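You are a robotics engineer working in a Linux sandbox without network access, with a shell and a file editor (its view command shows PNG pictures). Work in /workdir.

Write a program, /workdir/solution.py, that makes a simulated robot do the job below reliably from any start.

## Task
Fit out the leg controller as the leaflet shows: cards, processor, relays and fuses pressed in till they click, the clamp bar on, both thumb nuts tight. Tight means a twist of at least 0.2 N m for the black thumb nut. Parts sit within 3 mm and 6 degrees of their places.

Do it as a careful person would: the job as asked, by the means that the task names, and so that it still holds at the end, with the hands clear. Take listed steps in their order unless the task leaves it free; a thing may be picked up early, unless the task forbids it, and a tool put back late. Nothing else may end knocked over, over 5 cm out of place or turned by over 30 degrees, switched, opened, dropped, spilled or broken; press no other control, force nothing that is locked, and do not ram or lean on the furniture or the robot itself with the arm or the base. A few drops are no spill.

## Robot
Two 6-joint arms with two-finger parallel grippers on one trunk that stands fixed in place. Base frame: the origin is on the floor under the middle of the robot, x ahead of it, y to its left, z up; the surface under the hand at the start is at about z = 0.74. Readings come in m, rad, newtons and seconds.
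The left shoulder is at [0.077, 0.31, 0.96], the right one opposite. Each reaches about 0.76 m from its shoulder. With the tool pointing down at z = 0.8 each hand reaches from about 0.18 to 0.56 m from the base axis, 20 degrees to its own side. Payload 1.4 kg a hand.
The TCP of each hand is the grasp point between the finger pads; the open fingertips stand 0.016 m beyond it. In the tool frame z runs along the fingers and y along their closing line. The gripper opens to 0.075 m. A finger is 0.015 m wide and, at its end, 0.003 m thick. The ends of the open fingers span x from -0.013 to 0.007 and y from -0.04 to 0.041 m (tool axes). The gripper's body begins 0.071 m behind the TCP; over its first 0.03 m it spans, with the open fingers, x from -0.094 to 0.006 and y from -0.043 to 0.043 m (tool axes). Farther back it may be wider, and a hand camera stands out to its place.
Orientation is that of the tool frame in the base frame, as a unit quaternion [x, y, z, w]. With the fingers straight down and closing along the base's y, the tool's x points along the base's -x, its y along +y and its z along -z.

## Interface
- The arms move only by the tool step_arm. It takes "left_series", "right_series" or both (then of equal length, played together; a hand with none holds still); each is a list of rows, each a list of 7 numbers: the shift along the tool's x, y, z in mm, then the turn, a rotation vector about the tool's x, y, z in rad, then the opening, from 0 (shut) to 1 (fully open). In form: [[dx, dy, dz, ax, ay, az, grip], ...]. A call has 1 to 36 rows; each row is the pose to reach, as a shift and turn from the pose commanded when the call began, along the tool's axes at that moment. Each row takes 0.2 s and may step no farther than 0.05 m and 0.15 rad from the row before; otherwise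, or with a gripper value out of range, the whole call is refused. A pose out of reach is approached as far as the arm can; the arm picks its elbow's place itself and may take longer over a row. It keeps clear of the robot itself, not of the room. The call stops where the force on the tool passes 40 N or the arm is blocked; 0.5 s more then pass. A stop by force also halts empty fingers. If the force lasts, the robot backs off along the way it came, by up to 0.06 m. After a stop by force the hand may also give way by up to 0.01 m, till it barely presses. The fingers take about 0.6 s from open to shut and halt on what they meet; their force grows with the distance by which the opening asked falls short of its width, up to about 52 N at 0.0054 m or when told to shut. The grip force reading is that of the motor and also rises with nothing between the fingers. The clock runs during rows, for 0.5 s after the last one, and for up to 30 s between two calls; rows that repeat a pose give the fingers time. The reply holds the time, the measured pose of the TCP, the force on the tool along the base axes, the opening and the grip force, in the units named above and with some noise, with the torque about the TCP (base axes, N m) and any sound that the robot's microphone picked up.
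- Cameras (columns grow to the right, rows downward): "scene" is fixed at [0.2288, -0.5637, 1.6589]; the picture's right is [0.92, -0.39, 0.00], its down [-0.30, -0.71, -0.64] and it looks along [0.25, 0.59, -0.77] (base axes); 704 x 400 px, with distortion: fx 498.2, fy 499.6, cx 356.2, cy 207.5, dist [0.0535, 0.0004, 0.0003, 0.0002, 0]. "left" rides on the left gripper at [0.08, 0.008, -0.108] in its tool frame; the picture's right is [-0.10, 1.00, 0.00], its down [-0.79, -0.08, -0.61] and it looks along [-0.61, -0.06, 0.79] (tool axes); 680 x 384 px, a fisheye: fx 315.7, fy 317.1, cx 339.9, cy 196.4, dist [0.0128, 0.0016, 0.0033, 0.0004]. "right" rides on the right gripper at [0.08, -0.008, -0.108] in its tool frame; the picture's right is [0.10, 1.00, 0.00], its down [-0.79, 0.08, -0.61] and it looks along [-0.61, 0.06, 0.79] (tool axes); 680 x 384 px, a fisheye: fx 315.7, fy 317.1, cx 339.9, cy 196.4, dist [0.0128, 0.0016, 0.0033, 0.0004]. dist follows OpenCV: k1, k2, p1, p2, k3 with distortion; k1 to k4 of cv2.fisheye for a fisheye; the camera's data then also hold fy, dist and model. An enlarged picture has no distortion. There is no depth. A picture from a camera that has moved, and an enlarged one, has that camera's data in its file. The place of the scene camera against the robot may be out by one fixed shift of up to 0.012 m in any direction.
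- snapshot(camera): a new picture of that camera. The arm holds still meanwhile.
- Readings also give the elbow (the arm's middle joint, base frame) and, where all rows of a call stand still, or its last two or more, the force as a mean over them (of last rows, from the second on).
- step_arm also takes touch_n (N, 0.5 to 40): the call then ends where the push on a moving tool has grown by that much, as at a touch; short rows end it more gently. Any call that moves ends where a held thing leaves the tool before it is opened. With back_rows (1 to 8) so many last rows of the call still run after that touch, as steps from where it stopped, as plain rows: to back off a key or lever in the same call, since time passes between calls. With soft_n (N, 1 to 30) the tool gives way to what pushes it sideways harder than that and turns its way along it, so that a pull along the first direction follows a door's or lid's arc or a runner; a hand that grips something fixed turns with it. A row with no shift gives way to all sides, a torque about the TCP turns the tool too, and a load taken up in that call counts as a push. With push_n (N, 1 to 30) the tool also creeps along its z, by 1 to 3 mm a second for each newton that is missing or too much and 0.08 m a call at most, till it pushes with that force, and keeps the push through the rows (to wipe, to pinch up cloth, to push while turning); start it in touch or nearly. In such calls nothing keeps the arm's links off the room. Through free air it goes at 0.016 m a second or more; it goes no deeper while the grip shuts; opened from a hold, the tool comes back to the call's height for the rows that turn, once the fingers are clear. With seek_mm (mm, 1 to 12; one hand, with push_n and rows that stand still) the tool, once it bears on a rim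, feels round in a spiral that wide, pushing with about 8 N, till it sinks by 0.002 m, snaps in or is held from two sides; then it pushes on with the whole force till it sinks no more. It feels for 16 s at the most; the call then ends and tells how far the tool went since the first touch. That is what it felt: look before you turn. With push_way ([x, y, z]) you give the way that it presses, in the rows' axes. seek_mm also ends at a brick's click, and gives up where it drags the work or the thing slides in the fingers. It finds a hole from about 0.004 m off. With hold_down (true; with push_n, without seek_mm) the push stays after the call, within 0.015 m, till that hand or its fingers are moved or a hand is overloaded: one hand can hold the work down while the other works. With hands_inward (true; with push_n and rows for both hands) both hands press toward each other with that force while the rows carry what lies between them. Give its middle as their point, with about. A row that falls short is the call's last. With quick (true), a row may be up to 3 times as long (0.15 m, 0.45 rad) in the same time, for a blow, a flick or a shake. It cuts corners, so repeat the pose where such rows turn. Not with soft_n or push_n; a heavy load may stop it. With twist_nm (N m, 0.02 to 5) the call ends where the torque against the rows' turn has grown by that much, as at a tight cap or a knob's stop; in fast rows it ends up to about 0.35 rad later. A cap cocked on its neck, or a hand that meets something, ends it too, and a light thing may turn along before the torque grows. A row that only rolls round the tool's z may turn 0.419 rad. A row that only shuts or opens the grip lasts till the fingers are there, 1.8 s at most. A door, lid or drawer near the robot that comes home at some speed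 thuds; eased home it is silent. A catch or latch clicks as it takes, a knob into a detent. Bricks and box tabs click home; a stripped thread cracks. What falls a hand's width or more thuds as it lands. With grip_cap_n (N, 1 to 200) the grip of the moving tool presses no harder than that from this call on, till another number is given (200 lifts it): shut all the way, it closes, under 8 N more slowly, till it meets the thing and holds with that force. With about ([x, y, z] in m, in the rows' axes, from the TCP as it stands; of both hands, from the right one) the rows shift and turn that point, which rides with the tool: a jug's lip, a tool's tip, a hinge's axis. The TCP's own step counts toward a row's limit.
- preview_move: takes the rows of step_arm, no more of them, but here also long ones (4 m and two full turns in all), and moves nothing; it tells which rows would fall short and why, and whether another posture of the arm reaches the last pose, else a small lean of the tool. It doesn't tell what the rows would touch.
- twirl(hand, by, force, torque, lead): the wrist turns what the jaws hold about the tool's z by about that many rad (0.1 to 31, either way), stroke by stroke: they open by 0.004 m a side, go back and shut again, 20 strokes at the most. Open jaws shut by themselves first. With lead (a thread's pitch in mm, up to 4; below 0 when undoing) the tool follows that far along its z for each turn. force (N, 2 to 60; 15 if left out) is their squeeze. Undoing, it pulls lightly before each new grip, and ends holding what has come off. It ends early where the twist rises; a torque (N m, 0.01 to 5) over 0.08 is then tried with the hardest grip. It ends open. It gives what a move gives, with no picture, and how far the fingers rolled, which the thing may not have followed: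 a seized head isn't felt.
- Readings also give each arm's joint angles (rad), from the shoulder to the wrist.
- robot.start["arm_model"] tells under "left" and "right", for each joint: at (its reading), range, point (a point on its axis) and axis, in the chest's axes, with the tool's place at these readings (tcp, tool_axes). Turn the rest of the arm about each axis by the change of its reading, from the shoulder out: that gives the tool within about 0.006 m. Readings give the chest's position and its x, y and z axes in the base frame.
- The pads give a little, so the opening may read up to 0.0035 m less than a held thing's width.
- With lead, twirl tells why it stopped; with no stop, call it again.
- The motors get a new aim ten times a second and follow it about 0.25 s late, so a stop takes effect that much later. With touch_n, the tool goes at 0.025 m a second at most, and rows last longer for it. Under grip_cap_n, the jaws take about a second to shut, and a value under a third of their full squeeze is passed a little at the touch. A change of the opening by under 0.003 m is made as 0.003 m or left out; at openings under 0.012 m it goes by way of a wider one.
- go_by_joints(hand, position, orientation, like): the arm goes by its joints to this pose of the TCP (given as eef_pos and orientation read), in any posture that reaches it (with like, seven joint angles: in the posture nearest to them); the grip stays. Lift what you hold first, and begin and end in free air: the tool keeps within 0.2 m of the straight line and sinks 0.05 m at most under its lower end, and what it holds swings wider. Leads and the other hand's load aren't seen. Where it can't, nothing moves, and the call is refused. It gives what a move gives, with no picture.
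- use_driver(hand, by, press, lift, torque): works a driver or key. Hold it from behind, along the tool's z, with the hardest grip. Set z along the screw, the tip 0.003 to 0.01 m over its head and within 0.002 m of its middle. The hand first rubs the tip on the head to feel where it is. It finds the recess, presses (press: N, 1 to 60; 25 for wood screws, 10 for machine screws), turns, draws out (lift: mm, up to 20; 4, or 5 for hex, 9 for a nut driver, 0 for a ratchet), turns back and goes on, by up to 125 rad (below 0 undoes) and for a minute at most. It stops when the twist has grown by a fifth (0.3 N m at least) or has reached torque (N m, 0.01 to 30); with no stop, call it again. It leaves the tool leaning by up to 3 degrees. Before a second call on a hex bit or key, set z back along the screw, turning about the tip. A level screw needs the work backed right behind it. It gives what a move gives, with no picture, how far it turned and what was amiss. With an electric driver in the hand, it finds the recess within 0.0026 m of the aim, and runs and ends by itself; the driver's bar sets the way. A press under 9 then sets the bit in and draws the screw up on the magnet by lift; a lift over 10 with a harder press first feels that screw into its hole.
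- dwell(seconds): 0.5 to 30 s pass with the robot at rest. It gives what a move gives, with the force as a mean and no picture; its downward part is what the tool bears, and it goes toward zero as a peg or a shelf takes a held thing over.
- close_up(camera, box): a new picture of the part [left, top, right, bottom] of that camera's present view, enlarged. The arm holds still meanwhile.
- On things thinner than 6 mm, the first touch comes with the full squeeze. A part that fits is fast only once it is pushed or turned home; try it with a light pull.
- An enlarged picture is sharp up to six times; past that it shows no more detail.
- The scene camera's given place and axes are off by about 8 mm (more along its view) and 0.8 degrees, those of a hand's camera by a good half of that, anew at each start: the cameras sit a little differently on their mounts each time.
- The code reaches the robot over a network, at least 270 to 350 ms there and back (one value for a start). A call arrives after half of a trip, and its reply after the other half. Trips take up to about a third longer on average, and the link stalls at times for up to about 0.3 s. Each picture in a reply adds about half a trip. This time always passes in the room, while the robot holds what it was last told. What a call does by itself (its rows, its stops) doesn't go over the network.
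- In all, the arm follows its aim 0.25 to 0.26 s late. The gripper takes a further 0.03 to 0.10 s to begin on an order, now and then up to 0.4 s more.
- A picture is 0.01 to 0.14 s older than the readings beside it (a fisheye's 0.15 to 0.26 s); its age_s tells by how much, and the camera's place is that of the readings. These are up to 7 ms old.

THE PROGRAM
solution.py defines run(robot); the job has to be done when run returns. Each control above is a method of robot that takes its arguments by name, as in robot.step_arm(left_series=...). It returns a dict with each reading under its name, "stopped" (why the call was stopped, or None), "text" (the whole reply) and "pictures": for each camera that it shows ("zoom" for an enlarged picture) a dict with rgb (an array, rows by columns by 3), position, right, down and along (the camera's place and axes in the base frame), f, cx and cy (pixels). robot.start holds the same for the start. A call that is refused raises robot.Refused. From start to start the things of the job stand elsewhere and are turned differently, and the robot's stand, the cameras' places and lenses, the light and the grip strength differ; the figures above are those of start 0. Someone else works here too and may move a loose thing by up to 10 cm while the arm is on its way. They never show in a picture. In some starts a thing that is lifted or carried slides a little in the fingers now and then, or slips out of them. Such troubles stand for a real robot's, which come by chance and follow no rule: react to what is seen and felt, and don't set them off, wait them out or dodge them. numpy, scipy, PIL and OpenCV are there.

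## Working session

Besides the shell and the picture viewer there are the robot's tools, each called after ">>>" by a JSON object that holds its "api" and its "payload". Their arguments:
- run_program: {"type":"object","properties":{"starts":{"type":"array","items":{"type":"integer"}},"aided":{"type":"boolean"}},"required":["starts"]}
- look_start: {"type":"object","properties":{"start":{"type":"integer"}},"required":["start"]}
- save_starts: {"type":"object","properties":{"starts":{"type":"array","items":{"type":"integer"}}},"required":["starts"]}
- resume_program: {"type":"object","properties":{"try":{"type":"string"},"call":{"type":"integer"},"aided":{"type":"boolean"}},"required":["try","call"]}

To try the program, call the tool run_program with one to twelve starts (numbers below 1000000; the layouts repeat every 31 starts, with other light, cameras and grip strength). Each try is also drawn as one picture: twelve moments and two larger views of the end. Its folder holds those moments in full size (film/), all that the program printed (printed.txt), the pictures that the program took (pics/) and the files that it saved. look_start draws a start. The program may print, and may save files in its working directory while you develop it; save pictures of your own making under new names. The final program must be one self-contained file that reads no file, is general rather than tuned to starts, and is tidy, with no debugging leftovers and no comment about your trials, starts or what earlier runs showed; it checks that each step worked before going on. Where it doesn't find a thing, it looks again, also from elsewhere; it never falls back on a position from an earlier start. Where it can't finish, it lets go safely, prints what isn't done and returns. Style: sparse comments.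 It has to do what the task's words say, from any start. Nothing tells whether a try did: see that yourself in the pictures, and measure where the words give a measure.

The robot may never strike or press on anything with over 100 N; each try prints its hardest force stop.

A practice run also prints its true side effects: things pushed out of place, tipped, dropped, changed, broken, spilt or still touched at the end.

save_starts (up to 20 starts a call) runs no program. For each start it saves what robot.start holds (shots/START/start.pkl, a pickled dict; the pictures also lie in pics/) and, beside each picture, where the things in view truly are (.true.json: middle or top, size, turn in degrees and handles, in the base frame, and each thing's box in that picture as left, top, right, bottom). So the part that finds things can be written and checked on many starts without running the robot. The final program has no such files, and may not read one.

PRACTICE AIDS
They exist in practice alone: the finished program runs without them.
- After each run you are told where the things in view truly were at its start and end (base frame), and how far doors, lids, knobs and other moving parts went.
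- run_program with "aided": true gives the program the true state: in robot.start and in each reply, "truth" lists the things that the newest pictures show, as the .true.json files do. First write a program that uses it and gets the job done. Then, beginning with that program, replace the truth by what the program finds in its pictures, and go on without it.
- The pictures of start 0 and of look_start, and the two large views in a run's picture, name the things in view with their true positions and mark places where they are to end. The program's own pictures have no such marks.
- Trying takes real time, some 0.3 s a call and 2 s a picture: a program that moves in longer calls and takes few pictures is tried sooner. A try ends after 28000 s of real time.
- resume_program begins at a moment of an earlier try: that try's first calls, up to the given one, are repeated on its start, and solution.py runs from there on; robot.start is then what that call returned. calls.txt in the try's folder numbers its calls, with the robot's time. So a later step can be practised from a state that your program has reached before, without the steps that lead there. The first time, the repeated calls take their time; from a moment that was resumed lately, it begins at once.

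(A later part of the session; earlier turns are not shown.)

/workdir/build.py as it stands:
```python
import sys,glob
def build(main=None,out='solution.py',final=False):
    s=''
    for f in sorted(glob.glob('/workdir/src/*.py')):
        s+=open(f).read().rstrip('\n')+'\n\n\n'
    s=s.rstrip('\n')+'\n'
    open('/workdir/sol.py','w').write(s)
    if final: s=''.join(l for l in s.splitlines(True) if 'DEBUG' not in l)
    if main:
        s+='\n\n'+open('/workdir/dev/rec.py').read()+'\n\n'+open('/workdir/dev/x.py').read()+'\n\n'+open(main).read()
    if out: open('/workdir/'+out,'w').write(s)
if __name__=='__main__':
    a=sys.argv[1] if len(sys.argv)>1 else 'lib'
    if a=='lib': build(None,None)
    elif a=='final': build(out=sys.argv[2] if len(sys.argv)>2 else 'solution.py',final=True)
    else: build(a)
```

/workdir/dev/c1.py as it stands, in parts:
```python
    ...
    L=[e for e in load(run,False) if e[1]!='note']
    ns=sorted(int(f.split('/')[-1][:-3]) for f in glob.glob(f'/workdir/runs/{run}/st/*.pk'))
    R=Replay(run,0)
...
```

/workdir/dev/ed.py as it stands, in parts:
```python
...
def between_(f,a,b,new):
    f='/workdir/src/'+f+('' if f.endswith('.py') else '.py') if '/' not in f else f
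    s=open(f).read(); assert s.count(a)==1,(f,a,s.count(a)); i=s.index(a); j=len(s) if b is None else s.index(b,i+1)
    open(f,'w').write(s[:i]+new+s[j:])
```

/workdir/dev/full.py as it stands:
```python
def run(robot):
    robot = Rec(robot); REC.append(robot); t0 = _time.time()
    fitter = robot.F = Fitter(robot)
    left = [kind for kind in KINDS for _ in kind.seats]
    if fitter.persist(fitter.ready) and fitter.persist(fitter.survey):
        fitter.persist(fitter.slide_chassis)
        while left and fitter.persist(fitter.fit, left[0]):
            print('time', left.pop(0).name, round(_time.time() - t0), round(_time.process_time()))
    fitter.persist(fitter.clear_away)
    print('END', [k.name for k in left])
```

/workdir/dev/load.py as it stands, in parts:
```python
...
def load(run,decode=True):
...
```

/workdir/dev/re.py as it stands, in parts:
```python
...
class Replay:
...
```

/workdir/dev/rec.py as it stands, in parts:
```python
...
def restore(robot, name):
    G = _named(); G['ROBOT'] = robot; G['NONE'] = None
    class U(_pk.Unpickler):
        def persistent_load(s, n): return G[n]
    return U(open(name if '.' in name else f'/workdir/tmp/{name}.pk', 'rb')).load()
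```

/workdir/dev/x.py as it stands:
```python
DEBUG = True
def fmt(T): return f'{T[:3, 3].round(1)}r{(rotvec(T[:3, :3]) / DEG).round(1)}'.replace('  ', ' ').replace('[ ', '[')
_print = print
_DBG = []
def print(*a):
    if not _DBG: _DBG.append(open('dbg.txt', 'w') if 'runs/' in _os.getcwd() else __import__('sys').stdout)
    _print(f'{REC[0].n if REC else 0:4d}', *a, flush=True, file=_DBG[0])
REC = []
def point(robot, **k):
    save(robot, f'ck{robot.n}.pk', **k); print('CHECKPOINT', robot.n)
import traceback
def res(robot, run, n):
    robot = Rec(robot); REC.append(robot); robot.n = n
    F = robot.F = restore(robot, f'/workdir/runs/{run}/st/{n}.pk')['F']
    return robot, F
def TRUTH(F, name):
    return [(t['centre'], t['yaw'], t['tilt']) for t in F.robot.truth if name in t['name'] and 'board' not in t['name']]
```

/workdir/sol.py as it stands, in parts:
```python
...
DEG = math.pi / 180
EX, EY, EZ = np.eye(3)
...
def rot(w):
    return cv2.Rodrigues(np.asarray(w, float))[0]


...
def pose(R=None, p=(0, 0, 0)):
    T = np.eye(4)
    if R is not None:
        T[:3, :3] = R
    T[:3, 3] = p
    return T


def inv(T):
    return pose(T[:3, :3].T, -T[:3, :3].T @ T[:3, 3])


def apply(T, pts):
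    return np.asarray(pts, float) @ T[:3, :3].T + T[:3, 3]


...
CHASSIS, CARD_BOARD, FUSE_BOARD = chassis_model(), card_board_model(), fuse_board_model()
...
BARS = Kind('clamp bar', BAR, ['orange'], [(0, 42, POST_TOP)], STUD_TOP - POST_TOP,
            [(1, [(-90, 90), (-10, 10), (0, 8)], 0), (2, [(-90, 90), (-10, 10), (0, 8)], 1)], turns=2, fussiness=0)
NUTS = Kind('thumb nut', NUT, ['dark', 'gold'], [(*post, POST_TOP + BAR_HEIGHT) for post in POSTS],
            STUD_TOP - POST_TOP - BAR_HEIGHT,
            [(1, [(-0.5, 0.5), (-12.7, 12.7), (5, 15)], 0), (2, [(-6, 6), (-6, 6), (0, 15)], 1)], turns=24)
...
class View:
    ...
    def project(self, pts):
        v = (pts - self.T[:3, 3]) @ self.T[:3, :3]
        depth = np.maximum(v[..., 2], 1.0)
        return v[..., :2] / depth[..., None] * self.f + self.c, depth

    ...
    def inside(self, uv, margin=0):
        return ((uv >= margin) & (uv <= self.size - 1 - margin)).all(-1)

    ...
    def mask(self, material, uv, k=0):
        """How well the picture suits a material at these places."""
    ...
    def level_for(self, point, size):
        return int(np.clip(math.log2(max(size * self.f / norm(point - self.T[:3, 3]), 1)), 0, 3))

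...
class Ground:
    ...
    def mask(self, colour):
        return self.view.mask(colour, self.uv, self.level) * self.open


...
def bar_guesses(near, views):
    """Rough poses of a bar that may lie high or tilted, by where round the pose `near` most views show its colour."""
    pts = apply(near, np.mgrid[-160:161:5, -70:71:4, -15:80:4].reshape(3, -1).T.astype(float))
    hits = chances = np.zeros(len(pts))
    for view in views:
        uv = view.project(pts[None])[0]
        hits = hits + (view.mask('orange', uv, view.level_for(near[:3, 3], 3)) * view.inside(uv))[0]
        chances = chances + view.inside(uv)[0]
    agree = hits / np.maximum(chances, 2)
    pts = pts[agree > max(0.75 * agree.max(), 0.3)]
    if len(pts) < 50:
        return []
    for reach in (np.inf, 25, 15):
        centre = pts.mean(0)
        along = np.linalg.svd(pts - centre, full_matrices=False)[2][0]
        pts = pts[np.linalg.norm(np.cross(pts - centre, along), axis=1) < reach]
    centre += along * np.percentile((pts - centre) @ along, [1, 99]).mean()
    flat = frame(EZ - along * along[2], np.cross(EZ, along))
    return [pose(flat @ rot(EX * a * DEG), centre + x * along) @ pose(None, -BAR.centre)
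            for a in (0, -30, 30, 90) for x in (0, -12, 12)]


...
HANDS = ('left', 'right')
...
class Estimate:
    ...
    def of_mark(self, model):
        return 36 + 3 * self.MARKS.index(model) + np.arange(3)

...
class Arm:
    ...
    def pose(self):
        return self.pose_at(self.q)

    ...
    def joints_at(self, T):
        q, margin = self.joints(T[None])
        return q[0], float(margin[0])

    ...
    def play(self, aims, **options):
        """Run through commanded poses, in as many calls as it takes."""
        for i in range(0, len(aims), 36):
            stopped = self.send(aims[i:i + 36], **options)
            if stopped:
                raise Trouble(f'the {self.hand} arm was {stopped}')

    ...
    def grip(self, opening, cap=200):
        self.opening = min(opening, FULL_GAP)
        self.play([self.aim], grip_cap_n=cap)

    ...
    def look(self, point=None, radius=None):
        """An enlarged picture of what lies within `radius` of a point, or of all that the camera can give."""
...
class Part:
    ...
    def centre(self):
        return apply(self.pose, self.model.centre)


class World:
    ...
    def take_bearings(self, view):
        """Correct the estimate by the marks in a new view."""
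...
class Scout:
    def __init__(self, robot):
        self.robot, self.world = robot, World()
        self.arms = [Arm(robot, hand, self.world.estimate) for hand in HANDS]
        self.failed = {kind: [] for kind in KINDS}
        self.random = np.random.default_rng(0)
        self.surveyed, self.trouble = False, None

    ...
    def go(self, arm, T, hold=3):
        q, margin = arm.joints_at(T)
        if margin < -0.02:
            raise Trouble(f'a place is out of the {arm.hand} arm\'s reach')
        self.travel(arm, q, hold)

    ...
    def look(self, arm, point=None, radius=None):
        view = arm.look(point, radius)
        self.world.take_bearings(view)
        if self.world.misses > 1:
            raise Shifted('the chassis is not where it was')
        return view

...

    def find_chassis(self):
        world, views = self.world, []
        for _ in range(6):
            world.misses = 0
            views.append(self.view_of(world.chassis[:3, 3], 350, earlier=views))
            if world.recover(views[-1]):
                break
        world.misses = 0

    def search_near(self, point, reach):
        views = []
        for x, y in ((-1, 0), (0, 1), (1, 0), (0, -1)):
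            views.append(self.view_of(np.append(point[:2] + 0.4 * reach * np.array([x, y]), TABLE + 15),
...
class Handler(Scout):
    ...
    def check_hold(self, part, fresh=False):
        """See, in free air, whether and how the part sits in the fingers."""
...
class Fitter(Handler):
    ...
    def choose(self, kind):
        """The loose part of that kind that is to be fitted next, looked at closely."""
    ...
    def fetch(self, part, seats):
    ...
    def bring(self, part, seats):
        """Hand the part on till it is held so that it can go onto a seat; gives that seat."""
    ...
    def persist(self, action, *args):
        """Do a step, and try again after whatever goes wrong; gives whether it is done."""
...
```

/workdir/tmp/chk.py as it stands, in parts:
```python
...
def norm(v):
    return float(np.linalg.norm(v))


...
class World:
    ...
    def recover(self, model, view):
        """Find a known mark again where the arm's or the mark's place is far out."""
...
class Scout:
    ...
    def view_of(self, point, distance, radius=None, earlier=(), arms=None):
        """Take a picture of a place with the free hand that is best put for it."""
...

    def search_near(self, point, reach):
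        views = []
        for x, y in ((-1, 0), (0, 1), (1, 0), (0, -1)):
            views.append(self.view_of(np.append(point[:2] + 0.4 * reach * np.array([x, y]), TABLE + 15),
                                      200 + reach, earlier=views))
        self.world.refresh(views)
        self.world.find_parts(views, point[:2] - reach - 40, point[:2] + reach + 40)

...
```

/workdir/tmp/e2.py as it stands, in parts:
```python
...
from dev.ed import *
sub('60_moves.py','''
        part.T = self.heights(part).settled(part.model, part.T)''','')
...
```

```bash
cd /workdir && cat > dev/e1.py <<'EOF'
from dev.ed import *
sub('35_search','''    pts = apply(near, np.mgrid[-160:161:5, -70:71:4, -15:80:4].reshape(3, -1).T.astype(float))
    hits = chances = np.zeros(len(pts))
    for view in views:
        uv = view.project(pts[None])[0]
        hits = hits + (view.mask('orange', uv, view.level_for(near[:3, 3], 3)) * view.inside(uv))[0]
        chances = chances + view.inside(uv)[0]
''','''    pts = apply(near, np.mgrid[-160:161:5, -70:71:4, -15:80:4].T.reshape(24, -1, 3))
    hits, chances = np.zeros((2, *pts.shape[:2]))
    for view in views:
        uv = view.project(pts)[0]
        hits += view.mask('orange', uv, view.level_for(near[:3, 3], 3)) * view.inside(uv)
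        chances += view.inside(uv)
''')
sub('60_moves','''        if self.world.misses > 1:
            raise''','''        if self.world.misses > self.patience:
            self.patience += 1
            raise''')
sub('60_moves','self.surveyed, self.trouble = False, None','self.surveyed, self.trouble, self.patience = False, None, 1')
sub('70_job','        if self.world.misses > 1:\n','        if isinstance(trouble, Shifted):\n')
sub('dev/x.py','    return robot, F\n','    F.patience = getattr(F, "patience", 1); F.world.misses = getattr(F.world, "misses", 0)\n    return robot, F\n')
EOF
python3 -m dev.e1 && python3 build.py && cat > dev/c2.py <<'EOF'
from dev.re import *
import sys,time,copy
sol.DEBUG=False
for run in sys.argv[1:]:
    L=[e for e in load(run,False) if e[1]!='note']
    ns=sorted(int(f.split('/')[-1][:-3]) for f in glob.glob(f'/workdir/runs/{run}/st/*.pk'))
    R=Replay(run,0); out=[]
    for n in ns[2:40]:
        R.n=n; F=sol.restore(R,f'/workdir/runs/{run}/st/{n}.pk')['F']; w=F.world; w.misses=0
        arm=F.arms[HANDS.index(L[n+1][2]['camera'])]
        if w.estimate.touched: break
        view=arm.look(); w.take_bearings(view)
        if w.misses: out.append(n)
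    print(run,n,out,flush=True)
EOF
export OMP_NUM_THREADS=1 OPENBLAS_NUM_THREADS=1; (python3 -m dev.c2 $(ls -d runs/065_start* | head -6 | xargs -n1 basename) > tmp/c1a.txt 2>&1 & python3 -m dev.c2 $(ls -d runs/065_start* | tail -6 | xargs -n1 basename) > tmp/c1b.txt 2>&1; wait); cat tmp/c1a.txt tmp/c1b.txt | cut -c1-150; for r in 51 66 70 88; do grep -e ' time ' runs/065_start$r/dbg.txt | awk '{printf "%s:%s ", $1,$3}'; echo; done; W=120 dev/lg 065_start66 640 720
```

```text
065_start51 57 []
065_start61 66 []
065_start65 68 []
065_start66 57 []
065_start68 66 []
065_start70 64 []
065_start71 64 []
065_start72 67 []
065_start76 65 []
065_start88 62 []
065_start89 65 []
065_start91 66 []
127:motor 163:motor 219:motor 276:motor 313:processor 430:relay 491:relay 551:red 607:orange 686:green 763:yellow 806:clamp 980:thumb 1247:thumb 
104:motor 139:motor 193:motor 270:motor 323:processor 379:relay 422:relay 476:red 531:orange 589:green 645:yellow 683:clamp 856:thumb 1089:thumb 
71:motor 111:motor 151:motor 206:motor 306:processor 362:relay 419:relay 516:red 614:orange 702:green 760:yellow 800:clamp 970:thumb 1232:thumb 
69:motor 109:motor 148:motor 204:motor 243:processor 320:relay 381:relay 439:red 498:orange 545:green 627:yellow 666:clamp 865:thumb 1082:thumb 
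 640 press 16 [1.2 0.8 -2.6]r[-0.1 -0.1 -0.2]
 641 ! None snap
 641 press 19 [1.4 0.4 1.4]r[-0.1 0.2 -0.2]
 645 time yellow fuse 1244 117
 649 pushed? 0.44 0.37 [-1.5 3.4 -2.2]
 649 inspect clamp bar 0.67 0 [533.6 425.4 760. ]r[-0.5 -1. 89.3] 4 [-0.3 0.9 0. ]
 649 plan clamp bar 4.2 ('left', '[-38.6 0. 17.6]r[178.5 0. 23.5]', 20.0, '[532.8 386.7 777. ]r[-120.1 -118.9 -17.2]')
 658 miss [ 0.3 -0.9 0.3]
 659 shut 18.8 20.0
 660 lifted [-0.09 0.18 -1.37] [3.49 0.8 7.11]
 662 bring left 3.8 3.8 False
 664 offset [-6.2 -1.2 43. ]r[-0.1 1.1 0.1]
 667 offset [-0.3 -1. 27.2]r[-0.2 0.1 -0.2]
 673 landed [0.9 -0.3 19.9]r[0.4 -0.1 -0. ] [0, 0]
 676 offset [0.4 -0.2 2.4]r[0.1 -1.2 -0.3]
 681 pushed? 0.45 0.44 [ 0.5 -0.2 -0.4]
 683 inspect clamp bar 0.64 0 [566.7 144.5 812.6]r[-2.3 2.5 -89.7] 3 [ 0.2 -0.2 -0.4]
 683 stands [0.7 -0.4 2.3]r[-3.1 0.2 0. ]
 683 time clamp bar 1313 121
 687 inspect thumb nut 0.4 0.7 [593.4 462.3 751.4]r[-1.4 -3.4 54.7] 2 [0.4 1.3 0.4]
 687 plan thumb nut 1.8 ('left', '[-0.2 -0.6 19.3]r[102. -132.9 13.4]', 25.4, '[592.6 461.7 770.7]r[156.9 -74.3 25.3]')
 698 miss [ 1.4 0.2 -1.8]
 699 shut 25.0 25.4
 700 lifted [-0.92 -0.71 -0.96] [2.17 0.73 6.41]
 702 bring left 0.5 0.5 False
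 704 offset [-4.9 1.3 35.2]r[0.2 0. -0. ]
 708 offset [-0.6 0.8 23. ]r[0.4 0. -0. ]
 714 landed [1.8 0.4 11.1]r[0.2 -0.2 0. ] [0. 0.]
 718 offset [-0.3 0.3 5.7]r[0.4 -0.7 0. ]
```

```bash
cd /workdir && cat > dev/p10.py <<'EOF'
RUN, N, SEED = '065_start66', 661, 1
def run(robot):
    robot, F = res(robot, RUN, N)
    rng = np.random.default_rng(SEED)
    def held(): return next((a.part for a in F.arms if a.part), None)
    def drop():
        part = held(); seat = F.bring(part, BARS.seats)
        for _ in range(50):
            off = pose(rot(EZ*rng.uniform(-50,50)*DEG), [rng.uniform(-110,110), rng.uniform(-90,60), 45])
            T = F.world.chassis @ seat @ off @ inv(part.held)
            if part.arm.joints_at(T)[1] > 0.05: break
        F.go(part.arm, T)
        arm = part.arm
        arm.grip(60); arm.play([arm.aim]*4); arm.grip(0)
        print('DROPPED', fmt(off))
    def again():
        if held(): F.check_hold(held())
        else:
            part = F.choose(BARS); print('TRUE', TRUTH(F, 'clamp'), 'seen', part.centre.round(1), fmt(part.T)); F.fetch(part, BARS.seats)
    for k in range(5):
        if not (F.persist(drop) and F.persist(again)): break
    else:
        print('FIT', F.persist(F.fit, BARS))
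    F.persist(F.clear_away)
EOF
python3 build.py dev/p10.py
```

```text
(no output)
```

>>> {"api": "resume_program", "payload": {"try": "065_start66", "call": 661, "aided": true}}

```text
start 66: the program ran to its end; ended at 1959 s after 246 calls; force stops 0; side effects: none; picture: runs/070_start66/film.png
truly, at the start (base frame, m): leg controller chassis middle [0.566, 0.139, 0.785], turned -89.0 degrees; orange clamp bar middle [0.539, 0.425, 0.763], turned -91.0 degrees; purple motor card middle [0.474, 0.507, 0.775], turned -91.0 degrees; purple motor card middle [0.473, 0.451, 0.775], turned -91.0 degrees; purple motor card middle [0.465, 0.295, 0.752], turned -88.0 degrees; purple motor card middle [0.416, 0.353, 0.752], turned -1.0 degrees; yellow blade fuse middle [0.412, -0.252, 0.749], turned 168.0 degrees; green blade fuse middle [0.531, -0.019, 0.755], turned -112.0 degrees; orange blade fuse middle [0.591, -0.096, 0.755], turned -112.0 degrees; red blade fuse middle [0.449, -0.002, 0.755], turned 90.0 degrees; blue power relay middle [0.599, -0.237, 0.762], turned -97.0 degrees; blue power relay middle [0.47, -0.184, 0.762], turned -78.0 degrees; red processor module middle [0.515, -0.093, 0.764], turned 135.0 degrees; black thumb nut middle [0.475, 0.573, 0.753], turned 9.0 degrees; black thumb nut middle [0.598, 0.461, 0.758], turned -143.0 degrees; fuse and relay board middle [0.524, -0.127, 0.753], turned -90.0 degrees
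truly, at the end (base frame, m): leg controller chassis middle [0.531, 0.146, 0.785], turned -90.0 degrees; orange clamp bar middle [0.573, 0.146, 0.814], turned 90.0 degrees; purple motor card middle [0.572, 0.161, 0.787], turned -90.0 degrees; purple motor card middle [0.572, 0.197, 0.787], turned -90.0 degrees; purple motor card middle [0.572, 0.125, 0.787], turned -90.0 degrees; purple motor card middle [0.573, 0.089, 0.787], turned -90.0 degrees; yellow blade fuse middle [0.492, 0.247, 0.78], turned -90.0 degrees; green blade fuse middle [0.492, 0.221, 0.78], turned -90.0 degrees; orange blade fuse middle [0.492, 0.195, 0.78], turned 90.0 degrees; red blade fuse middle [0.492, 0.169, 0.78], turned -90.0 degrees; blue power relay middle [0.493, 0.045, 0.781], turned -90.0 degrees; blue power relay middle [0.493, 0.083, 0.781], turned 90.0 degrees; red processor module middle [0.493, 0.127, 0.776], turned -90.0 degrees; black thumb nut middle [0.475, 0.573, 0.753], turned 9.0 degrees; black thumb nut middle [0.598, 0.461, 0.758], turned -143.0 degrees; motor card board middle [0.531, 0.425, 0.753], turned -91.0 degrees
```

```bash
cd /workdir; W=200 dev/lg 070_start66 | grep -v -e offset -e ' miss ' -e ' shut ' | head -90
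```

```text
 661 bring left 4.1 4.1 False
 665 DROPPED [99.1 -68.4 45. ]r[0. 0. 1.2]
 665 TROUBLE Lost the clamp bar has left the fingers 
 676 bar [0.64] [534.1 54.4 763.8]r[-3. -3.3 91.7]
 681 inspect clamp bar 0.61 0 [533.8 54.4 764.5]r[-1.4 -1.7 91.7] 2 [-0.2 -0.1 0.6]
 681 TRUE [([0.54, 0.055, 0.767], 92.0, 180)] seen [533.7 54.3 768.5] [533.8 54.4 764.5]r[-1.4 -1.7 91.7]
 681 cost 7.4
 681 plan clamp bar ('right', '[-80.7 0. 8.8]r[0. 150. 0.]', 20.0, '[536. -26.3 773. ]r[-111.9 107.5 28.1]')
 695 lifted [-2.16 -0.79 -1.28] [3.13 1.02 7.22]
 697 bring right inf 6.3 ('[70.9 0. 14.4]r[173.9 0. -46.6]', '[406.3 -130.6 855. ]r[-9.9 -18.8 76.4]')
 697 rise 8 15.4
 700 pushed? 0.38 0.29 [ -5.6 -16.4 -0.3]
 717 bring left 2.4 2.4 False
 721 DROPPED [-41.4 -26.5 45. ]r[0. 0. 44.9]
 721 TROUBLE Lost the clamp bar has left the fingers 
 725 pushed? 0.45 0.46 [-1. 2.5 -2.4]
 727 pushed? 0.43 0.43 [-1. 1. -3.6]
 729 pushed? 0.43 0.43 [-0.6 0.2 0.9]
 731 bar [0.08 0.53 0.51 0.66 0.68 0.53 0.67 0.33 0.27 0.66 0.28 0.29 0.24] [529.7 200. 805.8]r[-8.1 -4. -49.1]
 733 pushed? 0.44 0.44 [ 2.8 1.3 -1.6]
 735 inspect clamp bar 0.69 0 [529.7 200. 805.9]r[-7.7 -4.3 -49.1] 0 [-0.1 -0. 0.1]
 735 TRUE [([0.536, 0.201, 0.808], 131.0, 171)] seen [529.6 200.6 809.9] [529.7 200. 805.9]r[-7.7 -4.3 -49.1]
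 735 cost 3.8
 735 plan clamp bar ('left', '[-72.4 0. 17. ]r[0. 150. 0.]', 20.0, '[482.2 256.7 814. ]r[59.3 133.8 -26.4]')
 746 lifted [-0.36 -0.18 -1.41] [3.42 0.5 5.51]
 748 bring left 2.6 2.6 False
 752 DROPPED [-20. -7.6 45. ]r[0. 0. 32.8]
 752 TROUBLE Lost the clamp bar has left the fingers 
 756 pushed? 0.38 0.39 [0.3 1.2 0.2]
 760 pushed? 0.44 0.44 [-0.2 0.1 1.4]
 762 bar [0.46] [557.6 165.1 810.7]r[-2.4 -2.7 123.2]
 764 pushed? 0.38 0.38 [ 2.3 1.2 -0.3]
 766 inspect clamp bar 0.62 0 [556.7 164.6 811.8]r[-1.4 -2.4 123.2] 1 [-0.8 -0.6 1.1]
 766 TRUE [([0.563, 0.165, 0.814], 123.0, 177)] seen [556.5 164.5 815.8] [556.7 164.6 811.8]r[-1.4 -2.4 123.2]
 766 cost 3.0
 766 plan clamp bar ('left', '[70.9 0. 14.4]r[173.9 0. -46.6]', 20.0, '[517.3 223.6 825.3]r[72.8 133. -16.8]')
 777 lifted [-0.32 0.08 -1.39] [ 3.87 -0.11 6.41]
 779 bring left 2.2 2.2 False
 783 DROPPED [-80.5 -29.5 45. ]r[0. 0. -4.7]
 783 TROUBLE Lost the clamp bar has left the fingers 
 789 pushed? 0.28 0.29 [-1.5 1.4 0.1]
 793 bar [0.59] [532.6 220.7 764.7]r[-2.4 -2.1 89.1]
 795 pushed? 0.36 0.36 [ 2.1 1.5 -1.5]
 797 inspect clamp bar 0.59 0 [532.8 220.9 764.5]r[-2.6 -2.1 89.1] 0 [ 0.1 0.2 -0.2]
 797 TRUE [([0.538, 0.222, 0.767], 89.0, 180)] seen [532.5 220.9 768.5] [532.8 220.9 764.5]r[-2.6 -2.1 89.1]
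 797 cost 3.2
 797 plan clamp bar ('left', '[70.9 0. 14.4]r[173.9 0. -46.6]', 20.0, '[533.1 291.9 778.5]r[110.8 107.5 -26.9]')
 807 lifted [ 0.29 0.02 -1.45] [3.18 0.81 6.51]
 809 bring left 2.5 2.5 False
 813 DROPPED [49.5 -8.8 45. ]r[0. 0. 46.2]
 813 TROUBLE Lost the clamp bar has left the fingers 
 821 pushed? 0.43 0.44 [-0.6 -0.6 0.7]
 823 pushed? 0.39 0.38 [-0.6 -1.4 -0.5]
 823 bar [0.62] [564.9 64.8 777.4]r[27.5 4.7 155.4]
 827 pushed? 0.45 0.46 [ 0.2 0.1 -1.5]
 827 inspect clamp bar 0.62 0 [565.4 64.8 776.8]r[27.7 5.6 155.5] 1 [ 0.5 0.1 -0.6]
 827 TRUE [([0.573, 0.065, 0.779], 156.0, 20)] seen [566.8 64.8 780.6] [565.4 64.8 776.8]r[27.7 5.6 155.5]
 827 cost 3.8
 827 plan clamp bar ('left', '[72.4 0. 17. ]r[173.9 0. -46.6]', 20.0, '[508.4 92.3 815.8]r[29.9 167.1 -14.2]')
 838 lifted [-2.57 1.54 -1.18] [ 1.99 -1.13 6.3 ]
 840 bring left 2.4 2.4 False
 840 rise 8 20.8
 853 landed [-0.3 0.8 21.5]r[0.6 -0. 0.1] [0, 0]
 866 landed [0.2 1.1 22.4]r[0.2 -0. -0. ] [0, 0]
 879 landed [3.1 -0. 21.8]r[0.1 -0.1 -0. ] [2.5, 0]
 893 landed [-3.1 2.4 16.9]r[0.4 0. 0.3] [-2.5, 0]
 904 pushed? 0.37 0.38 [-0.7 1. -0.8]
 906 inspect clamp bar 0.6 0 [567.2 144.7 812.5]r[-1.8 1.7 -89.7] 4 [-2.3 -1.2 -2.9]
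 906 stands [0.2 0.3 2.2]r[-2.2 -0.1 0. ]
 906 FIT True
```

```bash
cd /workdir && W=200 dev/lg 070_start66 838 906 | head -50; cat > dev/p10.py <<'EOF'
RUN, N, SEED = '065_start66', 661, 1
def run(robot):
    robot, F = res(robot, RUN, N)
    e = F.world.estimate
    def fool(a, x, y):
        print('FOOL', fmt(F.world.chassis)); e.x[e.of_mark(CHASSIS)] += [a*DEG, x, y]
    fool(13, 20, 55)
    print('FIT', F.persist(F.fit, BARS), fmt(F.world.chassis))
    fool(-8, -30, -25)
    print('FIT', F.persist(F.fit, NUTS), fmt(F.world.chassis))
    F.persist(F.clear_away)
EOF
python3 build.py dev/p10.py
```

```text
 838 lifted [-2.57 1.54 -1.18] [ 1.99 -1.13 6.3 ]
 840 bring left 2.4 2.4 False
 840 rise 8 20.8
 843 offset [3. -1.1 47.3]r[0.3 0.1 0.1]
 847 offset [-0.7 -0.3 30.6]r[0.1 0. -0.2]
 853 landed [-0.3 0.8 21.5]r[0.6 -0. 0.1] [0, 0]
 856 offset [0.6 0.5 21.9]r[2.4 0.2 1.3]
 860 offset [0.7 -1.2 30.8]r[0.1 0.1 -0.2]
 866 landed [0.2 1.1 22.4]r[0.2 -0. -0. ] [0, 0]
 869 offset [-0.3 -1. 22. ]r[4. 0. -0.8]
 873 offset [0.4 -0.3 30.6]r[0.2 0.4 0.1]
 879 landed [3.1 -0. 21.8]r[0.1 -0.1 -0. ] [2.5, 0]
 882 offset [1.3 -2.3 22.5]r[4.4 -0.4 -0.7]
 886 offset [-3.7 -1.1 30.1]r[0. 0.4 -0.2]
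 893 landed [-3.1 2.4 16.9]r[0.4 0. 0.3] [-2.5, 0]
 896 offset [-2.7 1.3 3. ]r[1.9 -0.7 0.4]
 898 offset [-3.5 1.4 2.3]r[0.7 -0.2 0.4]
 904 pushed? 0.37 0.38 [-0.7 1. -0.8]
 906 inspect clamp bar 0.6 0 [567.2 144.7 812.5]r[-1.8 1.7 -89.7] 4 [-2.3 -1.2 -2.9]
 906 stands [0.2 0.3 2.2]r[-2.2 -0.1 0. ]
 906 FIT True
```

>>> {"api": "resume_program", "payload": {"try": "065_start66", "call": 661, "aided": true}}

```text
start 66: the program ran to its end; ended at 1973 s after 228 calls; force stops 0; side effects: none; picture: runs/071_start66/film.png
truly, at the start (base frame, m): leg controller chassis middle [0.566, 0.139, 0.785], turned -89.0 degrees; orange clamp bar middle [0.539, 0.425, 0.763], turned -91.0 degrees; purple motor card middle [0.474, 0.507, 0.775], turned -91.0 degrees; purple motor card middle [0.473, 0.451, 0.775], turned -91.0 degrees; purple motor card middle [0.465, 0.295, 0.752], turned -88.0 degrees; purple motor card middle [0.416, 0.353, 0.752], turned -1.0 degrees; yellow blade fuse middle [0.412, -0.252, 0.749], turned 168.0 degrees; green blade fuse middle [0.531, -0.019, 0.755], turned -112.0 degrees; orange blade fuse middle [0.591, -0.096, 0.755], turned -112.0 degrees; red blade fuse middle [0.449, -0.002, 0.755], turned 90.0 degrees; blue power relay middle [0.599, -0.237, 0.762], turned -97.0 degrees; blue power relay middle [0.47, -0.184, 0.762], turned -78.0 degrees; red processor module middle [0.515, -0.093, 0.764], turned 135.0 degrees; black thumb nut middle [0.475, 0.573, 0.753], turned 9.0 degrees; black thumb nut middle [0.598, 0.461, 0.758], turned -143.0 degrees; fuse and relay board middle [0.524, -0.127, 0.753], turned -90.0 degrees
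truly, at the end (base frame, m): leg controller chassis middle [0.53, 0.146, 0.785], turned -90.0 degrees; orange clamp bar middle [0.573, 0.146, 0.814], turned 90.0 degrees; purple motor card middle [0.572, 0.162, 0.787], turned -90.0 degrees; purple motor card middle [0.572, 0.198, 0.787], turned -90.0 degrees; purple motor card middle [0.572, 0.126, 0.787], turned -90.0 degrees; purple motor card middle [0.573, 0.09, 0.787], turned -90.0 degrees; yellow blade fuse middle [0.492, 0.248, 0.78], turned -90.0 degrees; green blade fuse middle [0.492, 0.222, 0.78], turned -90.0 degrees; orange blade fuse middle [0.492, 0.196, 0.78], turned 90.0 degrees; red blade fuse middle [0.492, 0.17, 0.78], turned -90.0 degrees; blue power relay middle [0.493, 0.046, 0.781], turned -90.0 degrees; blue power relay middle [0.493, 0.084, 0.781], turned 90.0 degrees; red processor module middle [0.492, 0.128, 0.776], turned -90.0 degrees; black thumb nut middle [0.475, 0.573, 0.753], turned 9.0 degrees; black thumb nut middle [0.572, 0.246, 0.825], turned -180.0 degrees; motor card board middle [0.531, 0.425, 0.753], turned -91.0 degrees
```

```bash
cd /workdir; W=160 dev/lg 071_start66 | grep -v -e ' miss ' -e ' shut ' -e stroke | head -70
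```

```text
 661 FOOL [524.8 145.1 740. ]r[0. 0. -89.7]
 661 bring left 2.9 2.9 False
 664 pushed? 0.04 0.06 [ -5. -18.6 0.8]
 664 offset [-1.5 -1.5 45. ]r[0.1 0.6 -0.2]
 667 pushed? 0.03 0.06 [-13.4 -15.4 1.4]
 667 TROUBLE Shifted the chassis is not where it was 
 669 rise 14 2.8
 673 pushed? 0.03 0.05 [-11.7 -12.3 0.3]
 673 recover 0.48 381 [49.7 -32.8 0.6]r[-0.1 -0.1 -13.1]
 674 pushed? 0.43 0.44 [-4.9 0.9 -1.1]
 674 bring left 3.7 3.7 False
 677 offset [-6.4 -1.7 42.4]r[-0.3 1.1 0.2]
 680 offset [1.5 -0.8 27.7]r[-0.1 -0.1 -0.1]
 686 landed [0.8 -0.1 17.9]r[-0.2 -0.1 -0.1] [0, 0]
 689 offset [1.2 0.7 3.6]r[0.7 -1.4 0.1]
 691 offset [1.3 0.6 3.4]r[0.4 -1.2 0.2]
 697 pushed? 0.39 0.4 [ 0.2 -2. 0.7]
 699 inspect clamp bar 0.68 0 [566.4 144.6 813.2]r[-0.4 0.7 -89.7] 2 [-1.3 2. -2.8]
 699 stands [0.6 -0.5 2.9]r[-0.7 0.2 0. ]
 699 FIT True [524.9 145. 740. ]r[0. 0. -89.7]
 699 FOOL [524.9 145. 740. ]r[0. 0. -89.7]
 703 inspect thumb nut 0.38 0.59 [593.9 463.8 749. ]r[-0. -1.2 19.8] 4 [ 1.1 2.8 -2.1]
 703 cost 1.9
 703 plan thumb nut ('left', '[-4.5 -2.6 18.9]r[-39. 145.5 10.4]', 25.4, '[590.2 459.8 770. ]r[-63.7 136.7 16.6]')
 715 lifted [ 1.21 0.18 -0.99] [2.2 0.5 6.69]
 717 bring left 0.9 0.9 False
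 719 pushed? 0.02 0.05 [14.2 -9.7 -2.3]
 719 offset [-6.1 -0.2 40.4]r[0.4 0.8 -0. ]
 723 pushed? 0.02 0.06 [ 18.1 -15.1 2.3]
 723 offset [-0. -1.5 24.3]r[0.1 0.1 -0. ]
 728 landed [1. -0.6 7.7]r[-0. -0.2 -0. ] [0. 0.]
 730 ! stopped in row 2 (left hand): it sank and bears again, or is held from two sides; the commanded pose is now the measured one None
 732 pushed? 0.02 0.08 [16.2 9.3 -0.8]
 732 TROUBLE Shifted the chassis is not where it was 
 734 rise 14 77.5
 735 rise 14 37.9
 739 pushed? 0.04 0.05 [16.9 9.4 0.1]
 739 recover 0.54 239 [-28.9 26.2 -1.3]r[-0.3 0.2 8. ]
 740 pushed? 0.34 0.3 [-4.7 3.3 -2.2]
 740 bring left 0.9 0.9 False
 743 offset [-3.6 -0.8 37.7]r[-0.3 0.4 0. ]
 746 offset [-0.9 0. 21.2]r[-0.2 0.4 0. ]
 750 landed [1.2 0.8 12.6]r[0.1 -0.2 0. ] [0. 0.]
 752 ! stopped in row 2 (left hand): it sank and bears again, or is held from two sides; the commanded pose is now the measured one None
 754 offset [-1.2 0.7 6. ]r[1.4 0.9 -0. ]
 759 pushed? 0.43 0.49 [ 0.8 -0.8 1.1]
 761 inspect thumb nut 0.36 0.66 [566.1 244.8 825. ]r[-1.2 0.9 118.3] 2 [-0.1 -1.7 0.8]
 761 stands [0.6 -0. 6.7]r[0.5 -1.1 0. ]
 761 tighten left 21 [3.2 -1.9 23.2]r[-164.8 45.5 32.8]
 763 nut [-0.1 -0. 7.2]r[0.2 0.2 -0. ]
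 767 nut [-0.1 -0.1 7.1]r[0. 0.1 -0. ]
 789 nut [-0. -0. 5.9]r[0. 0.1 -0. ]
 809 nut [-0.1 -0.1 4.9]r[0.1 0.1 -0. ]
 828 nut [-0.1 -0.1 3.8]r[-0. -0. -0.]
 847 nut [-0.1 -0.1 2.7]r[0.1 -0. 0. ]
 866 nut [-0.1 -0.1 1.6]r[-0. -0. -0.]
 884 twists [0.36, 0.48, 0.51]
 888 nut [0. -0. 1.]r[-0. 0.1 0. ]
 888 FIT True [524.7 145.2 740. ]r[0. 0. -89.6]
```

```bash
cd /workdir && cat > dev/e1.py <<'EOF'
from dev.ed import *
sub('60_moves','''            self.patience += 1
''','')
between_('60_moves','    def find_chassis(self','    def search_near','''    def find_chassis(self):
        """Look for the chassis from afar; after a false alarm, bear with more poor views of it."""
        world, views, before = self.world, [], self.world.chassis
        for _ in range(6):
            world.misses = 0
            views.append(self.view_of(before[:3, 3], 350, earlier=views))
            if world.recover(views[-1]):
                break
        world.misses = 0
        self.patience += norm((world.chassis - before)[:3, 3]) < 8

''')
EOF
python3 -m dev.e1 && python3 build.py && python3 build.py final tmp/chk.py && python3 -m dev.lint tmp/chk.py; python3 build.py dev/full.py
```

```text
never read: set()
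long 1672 122
3082 lines
```

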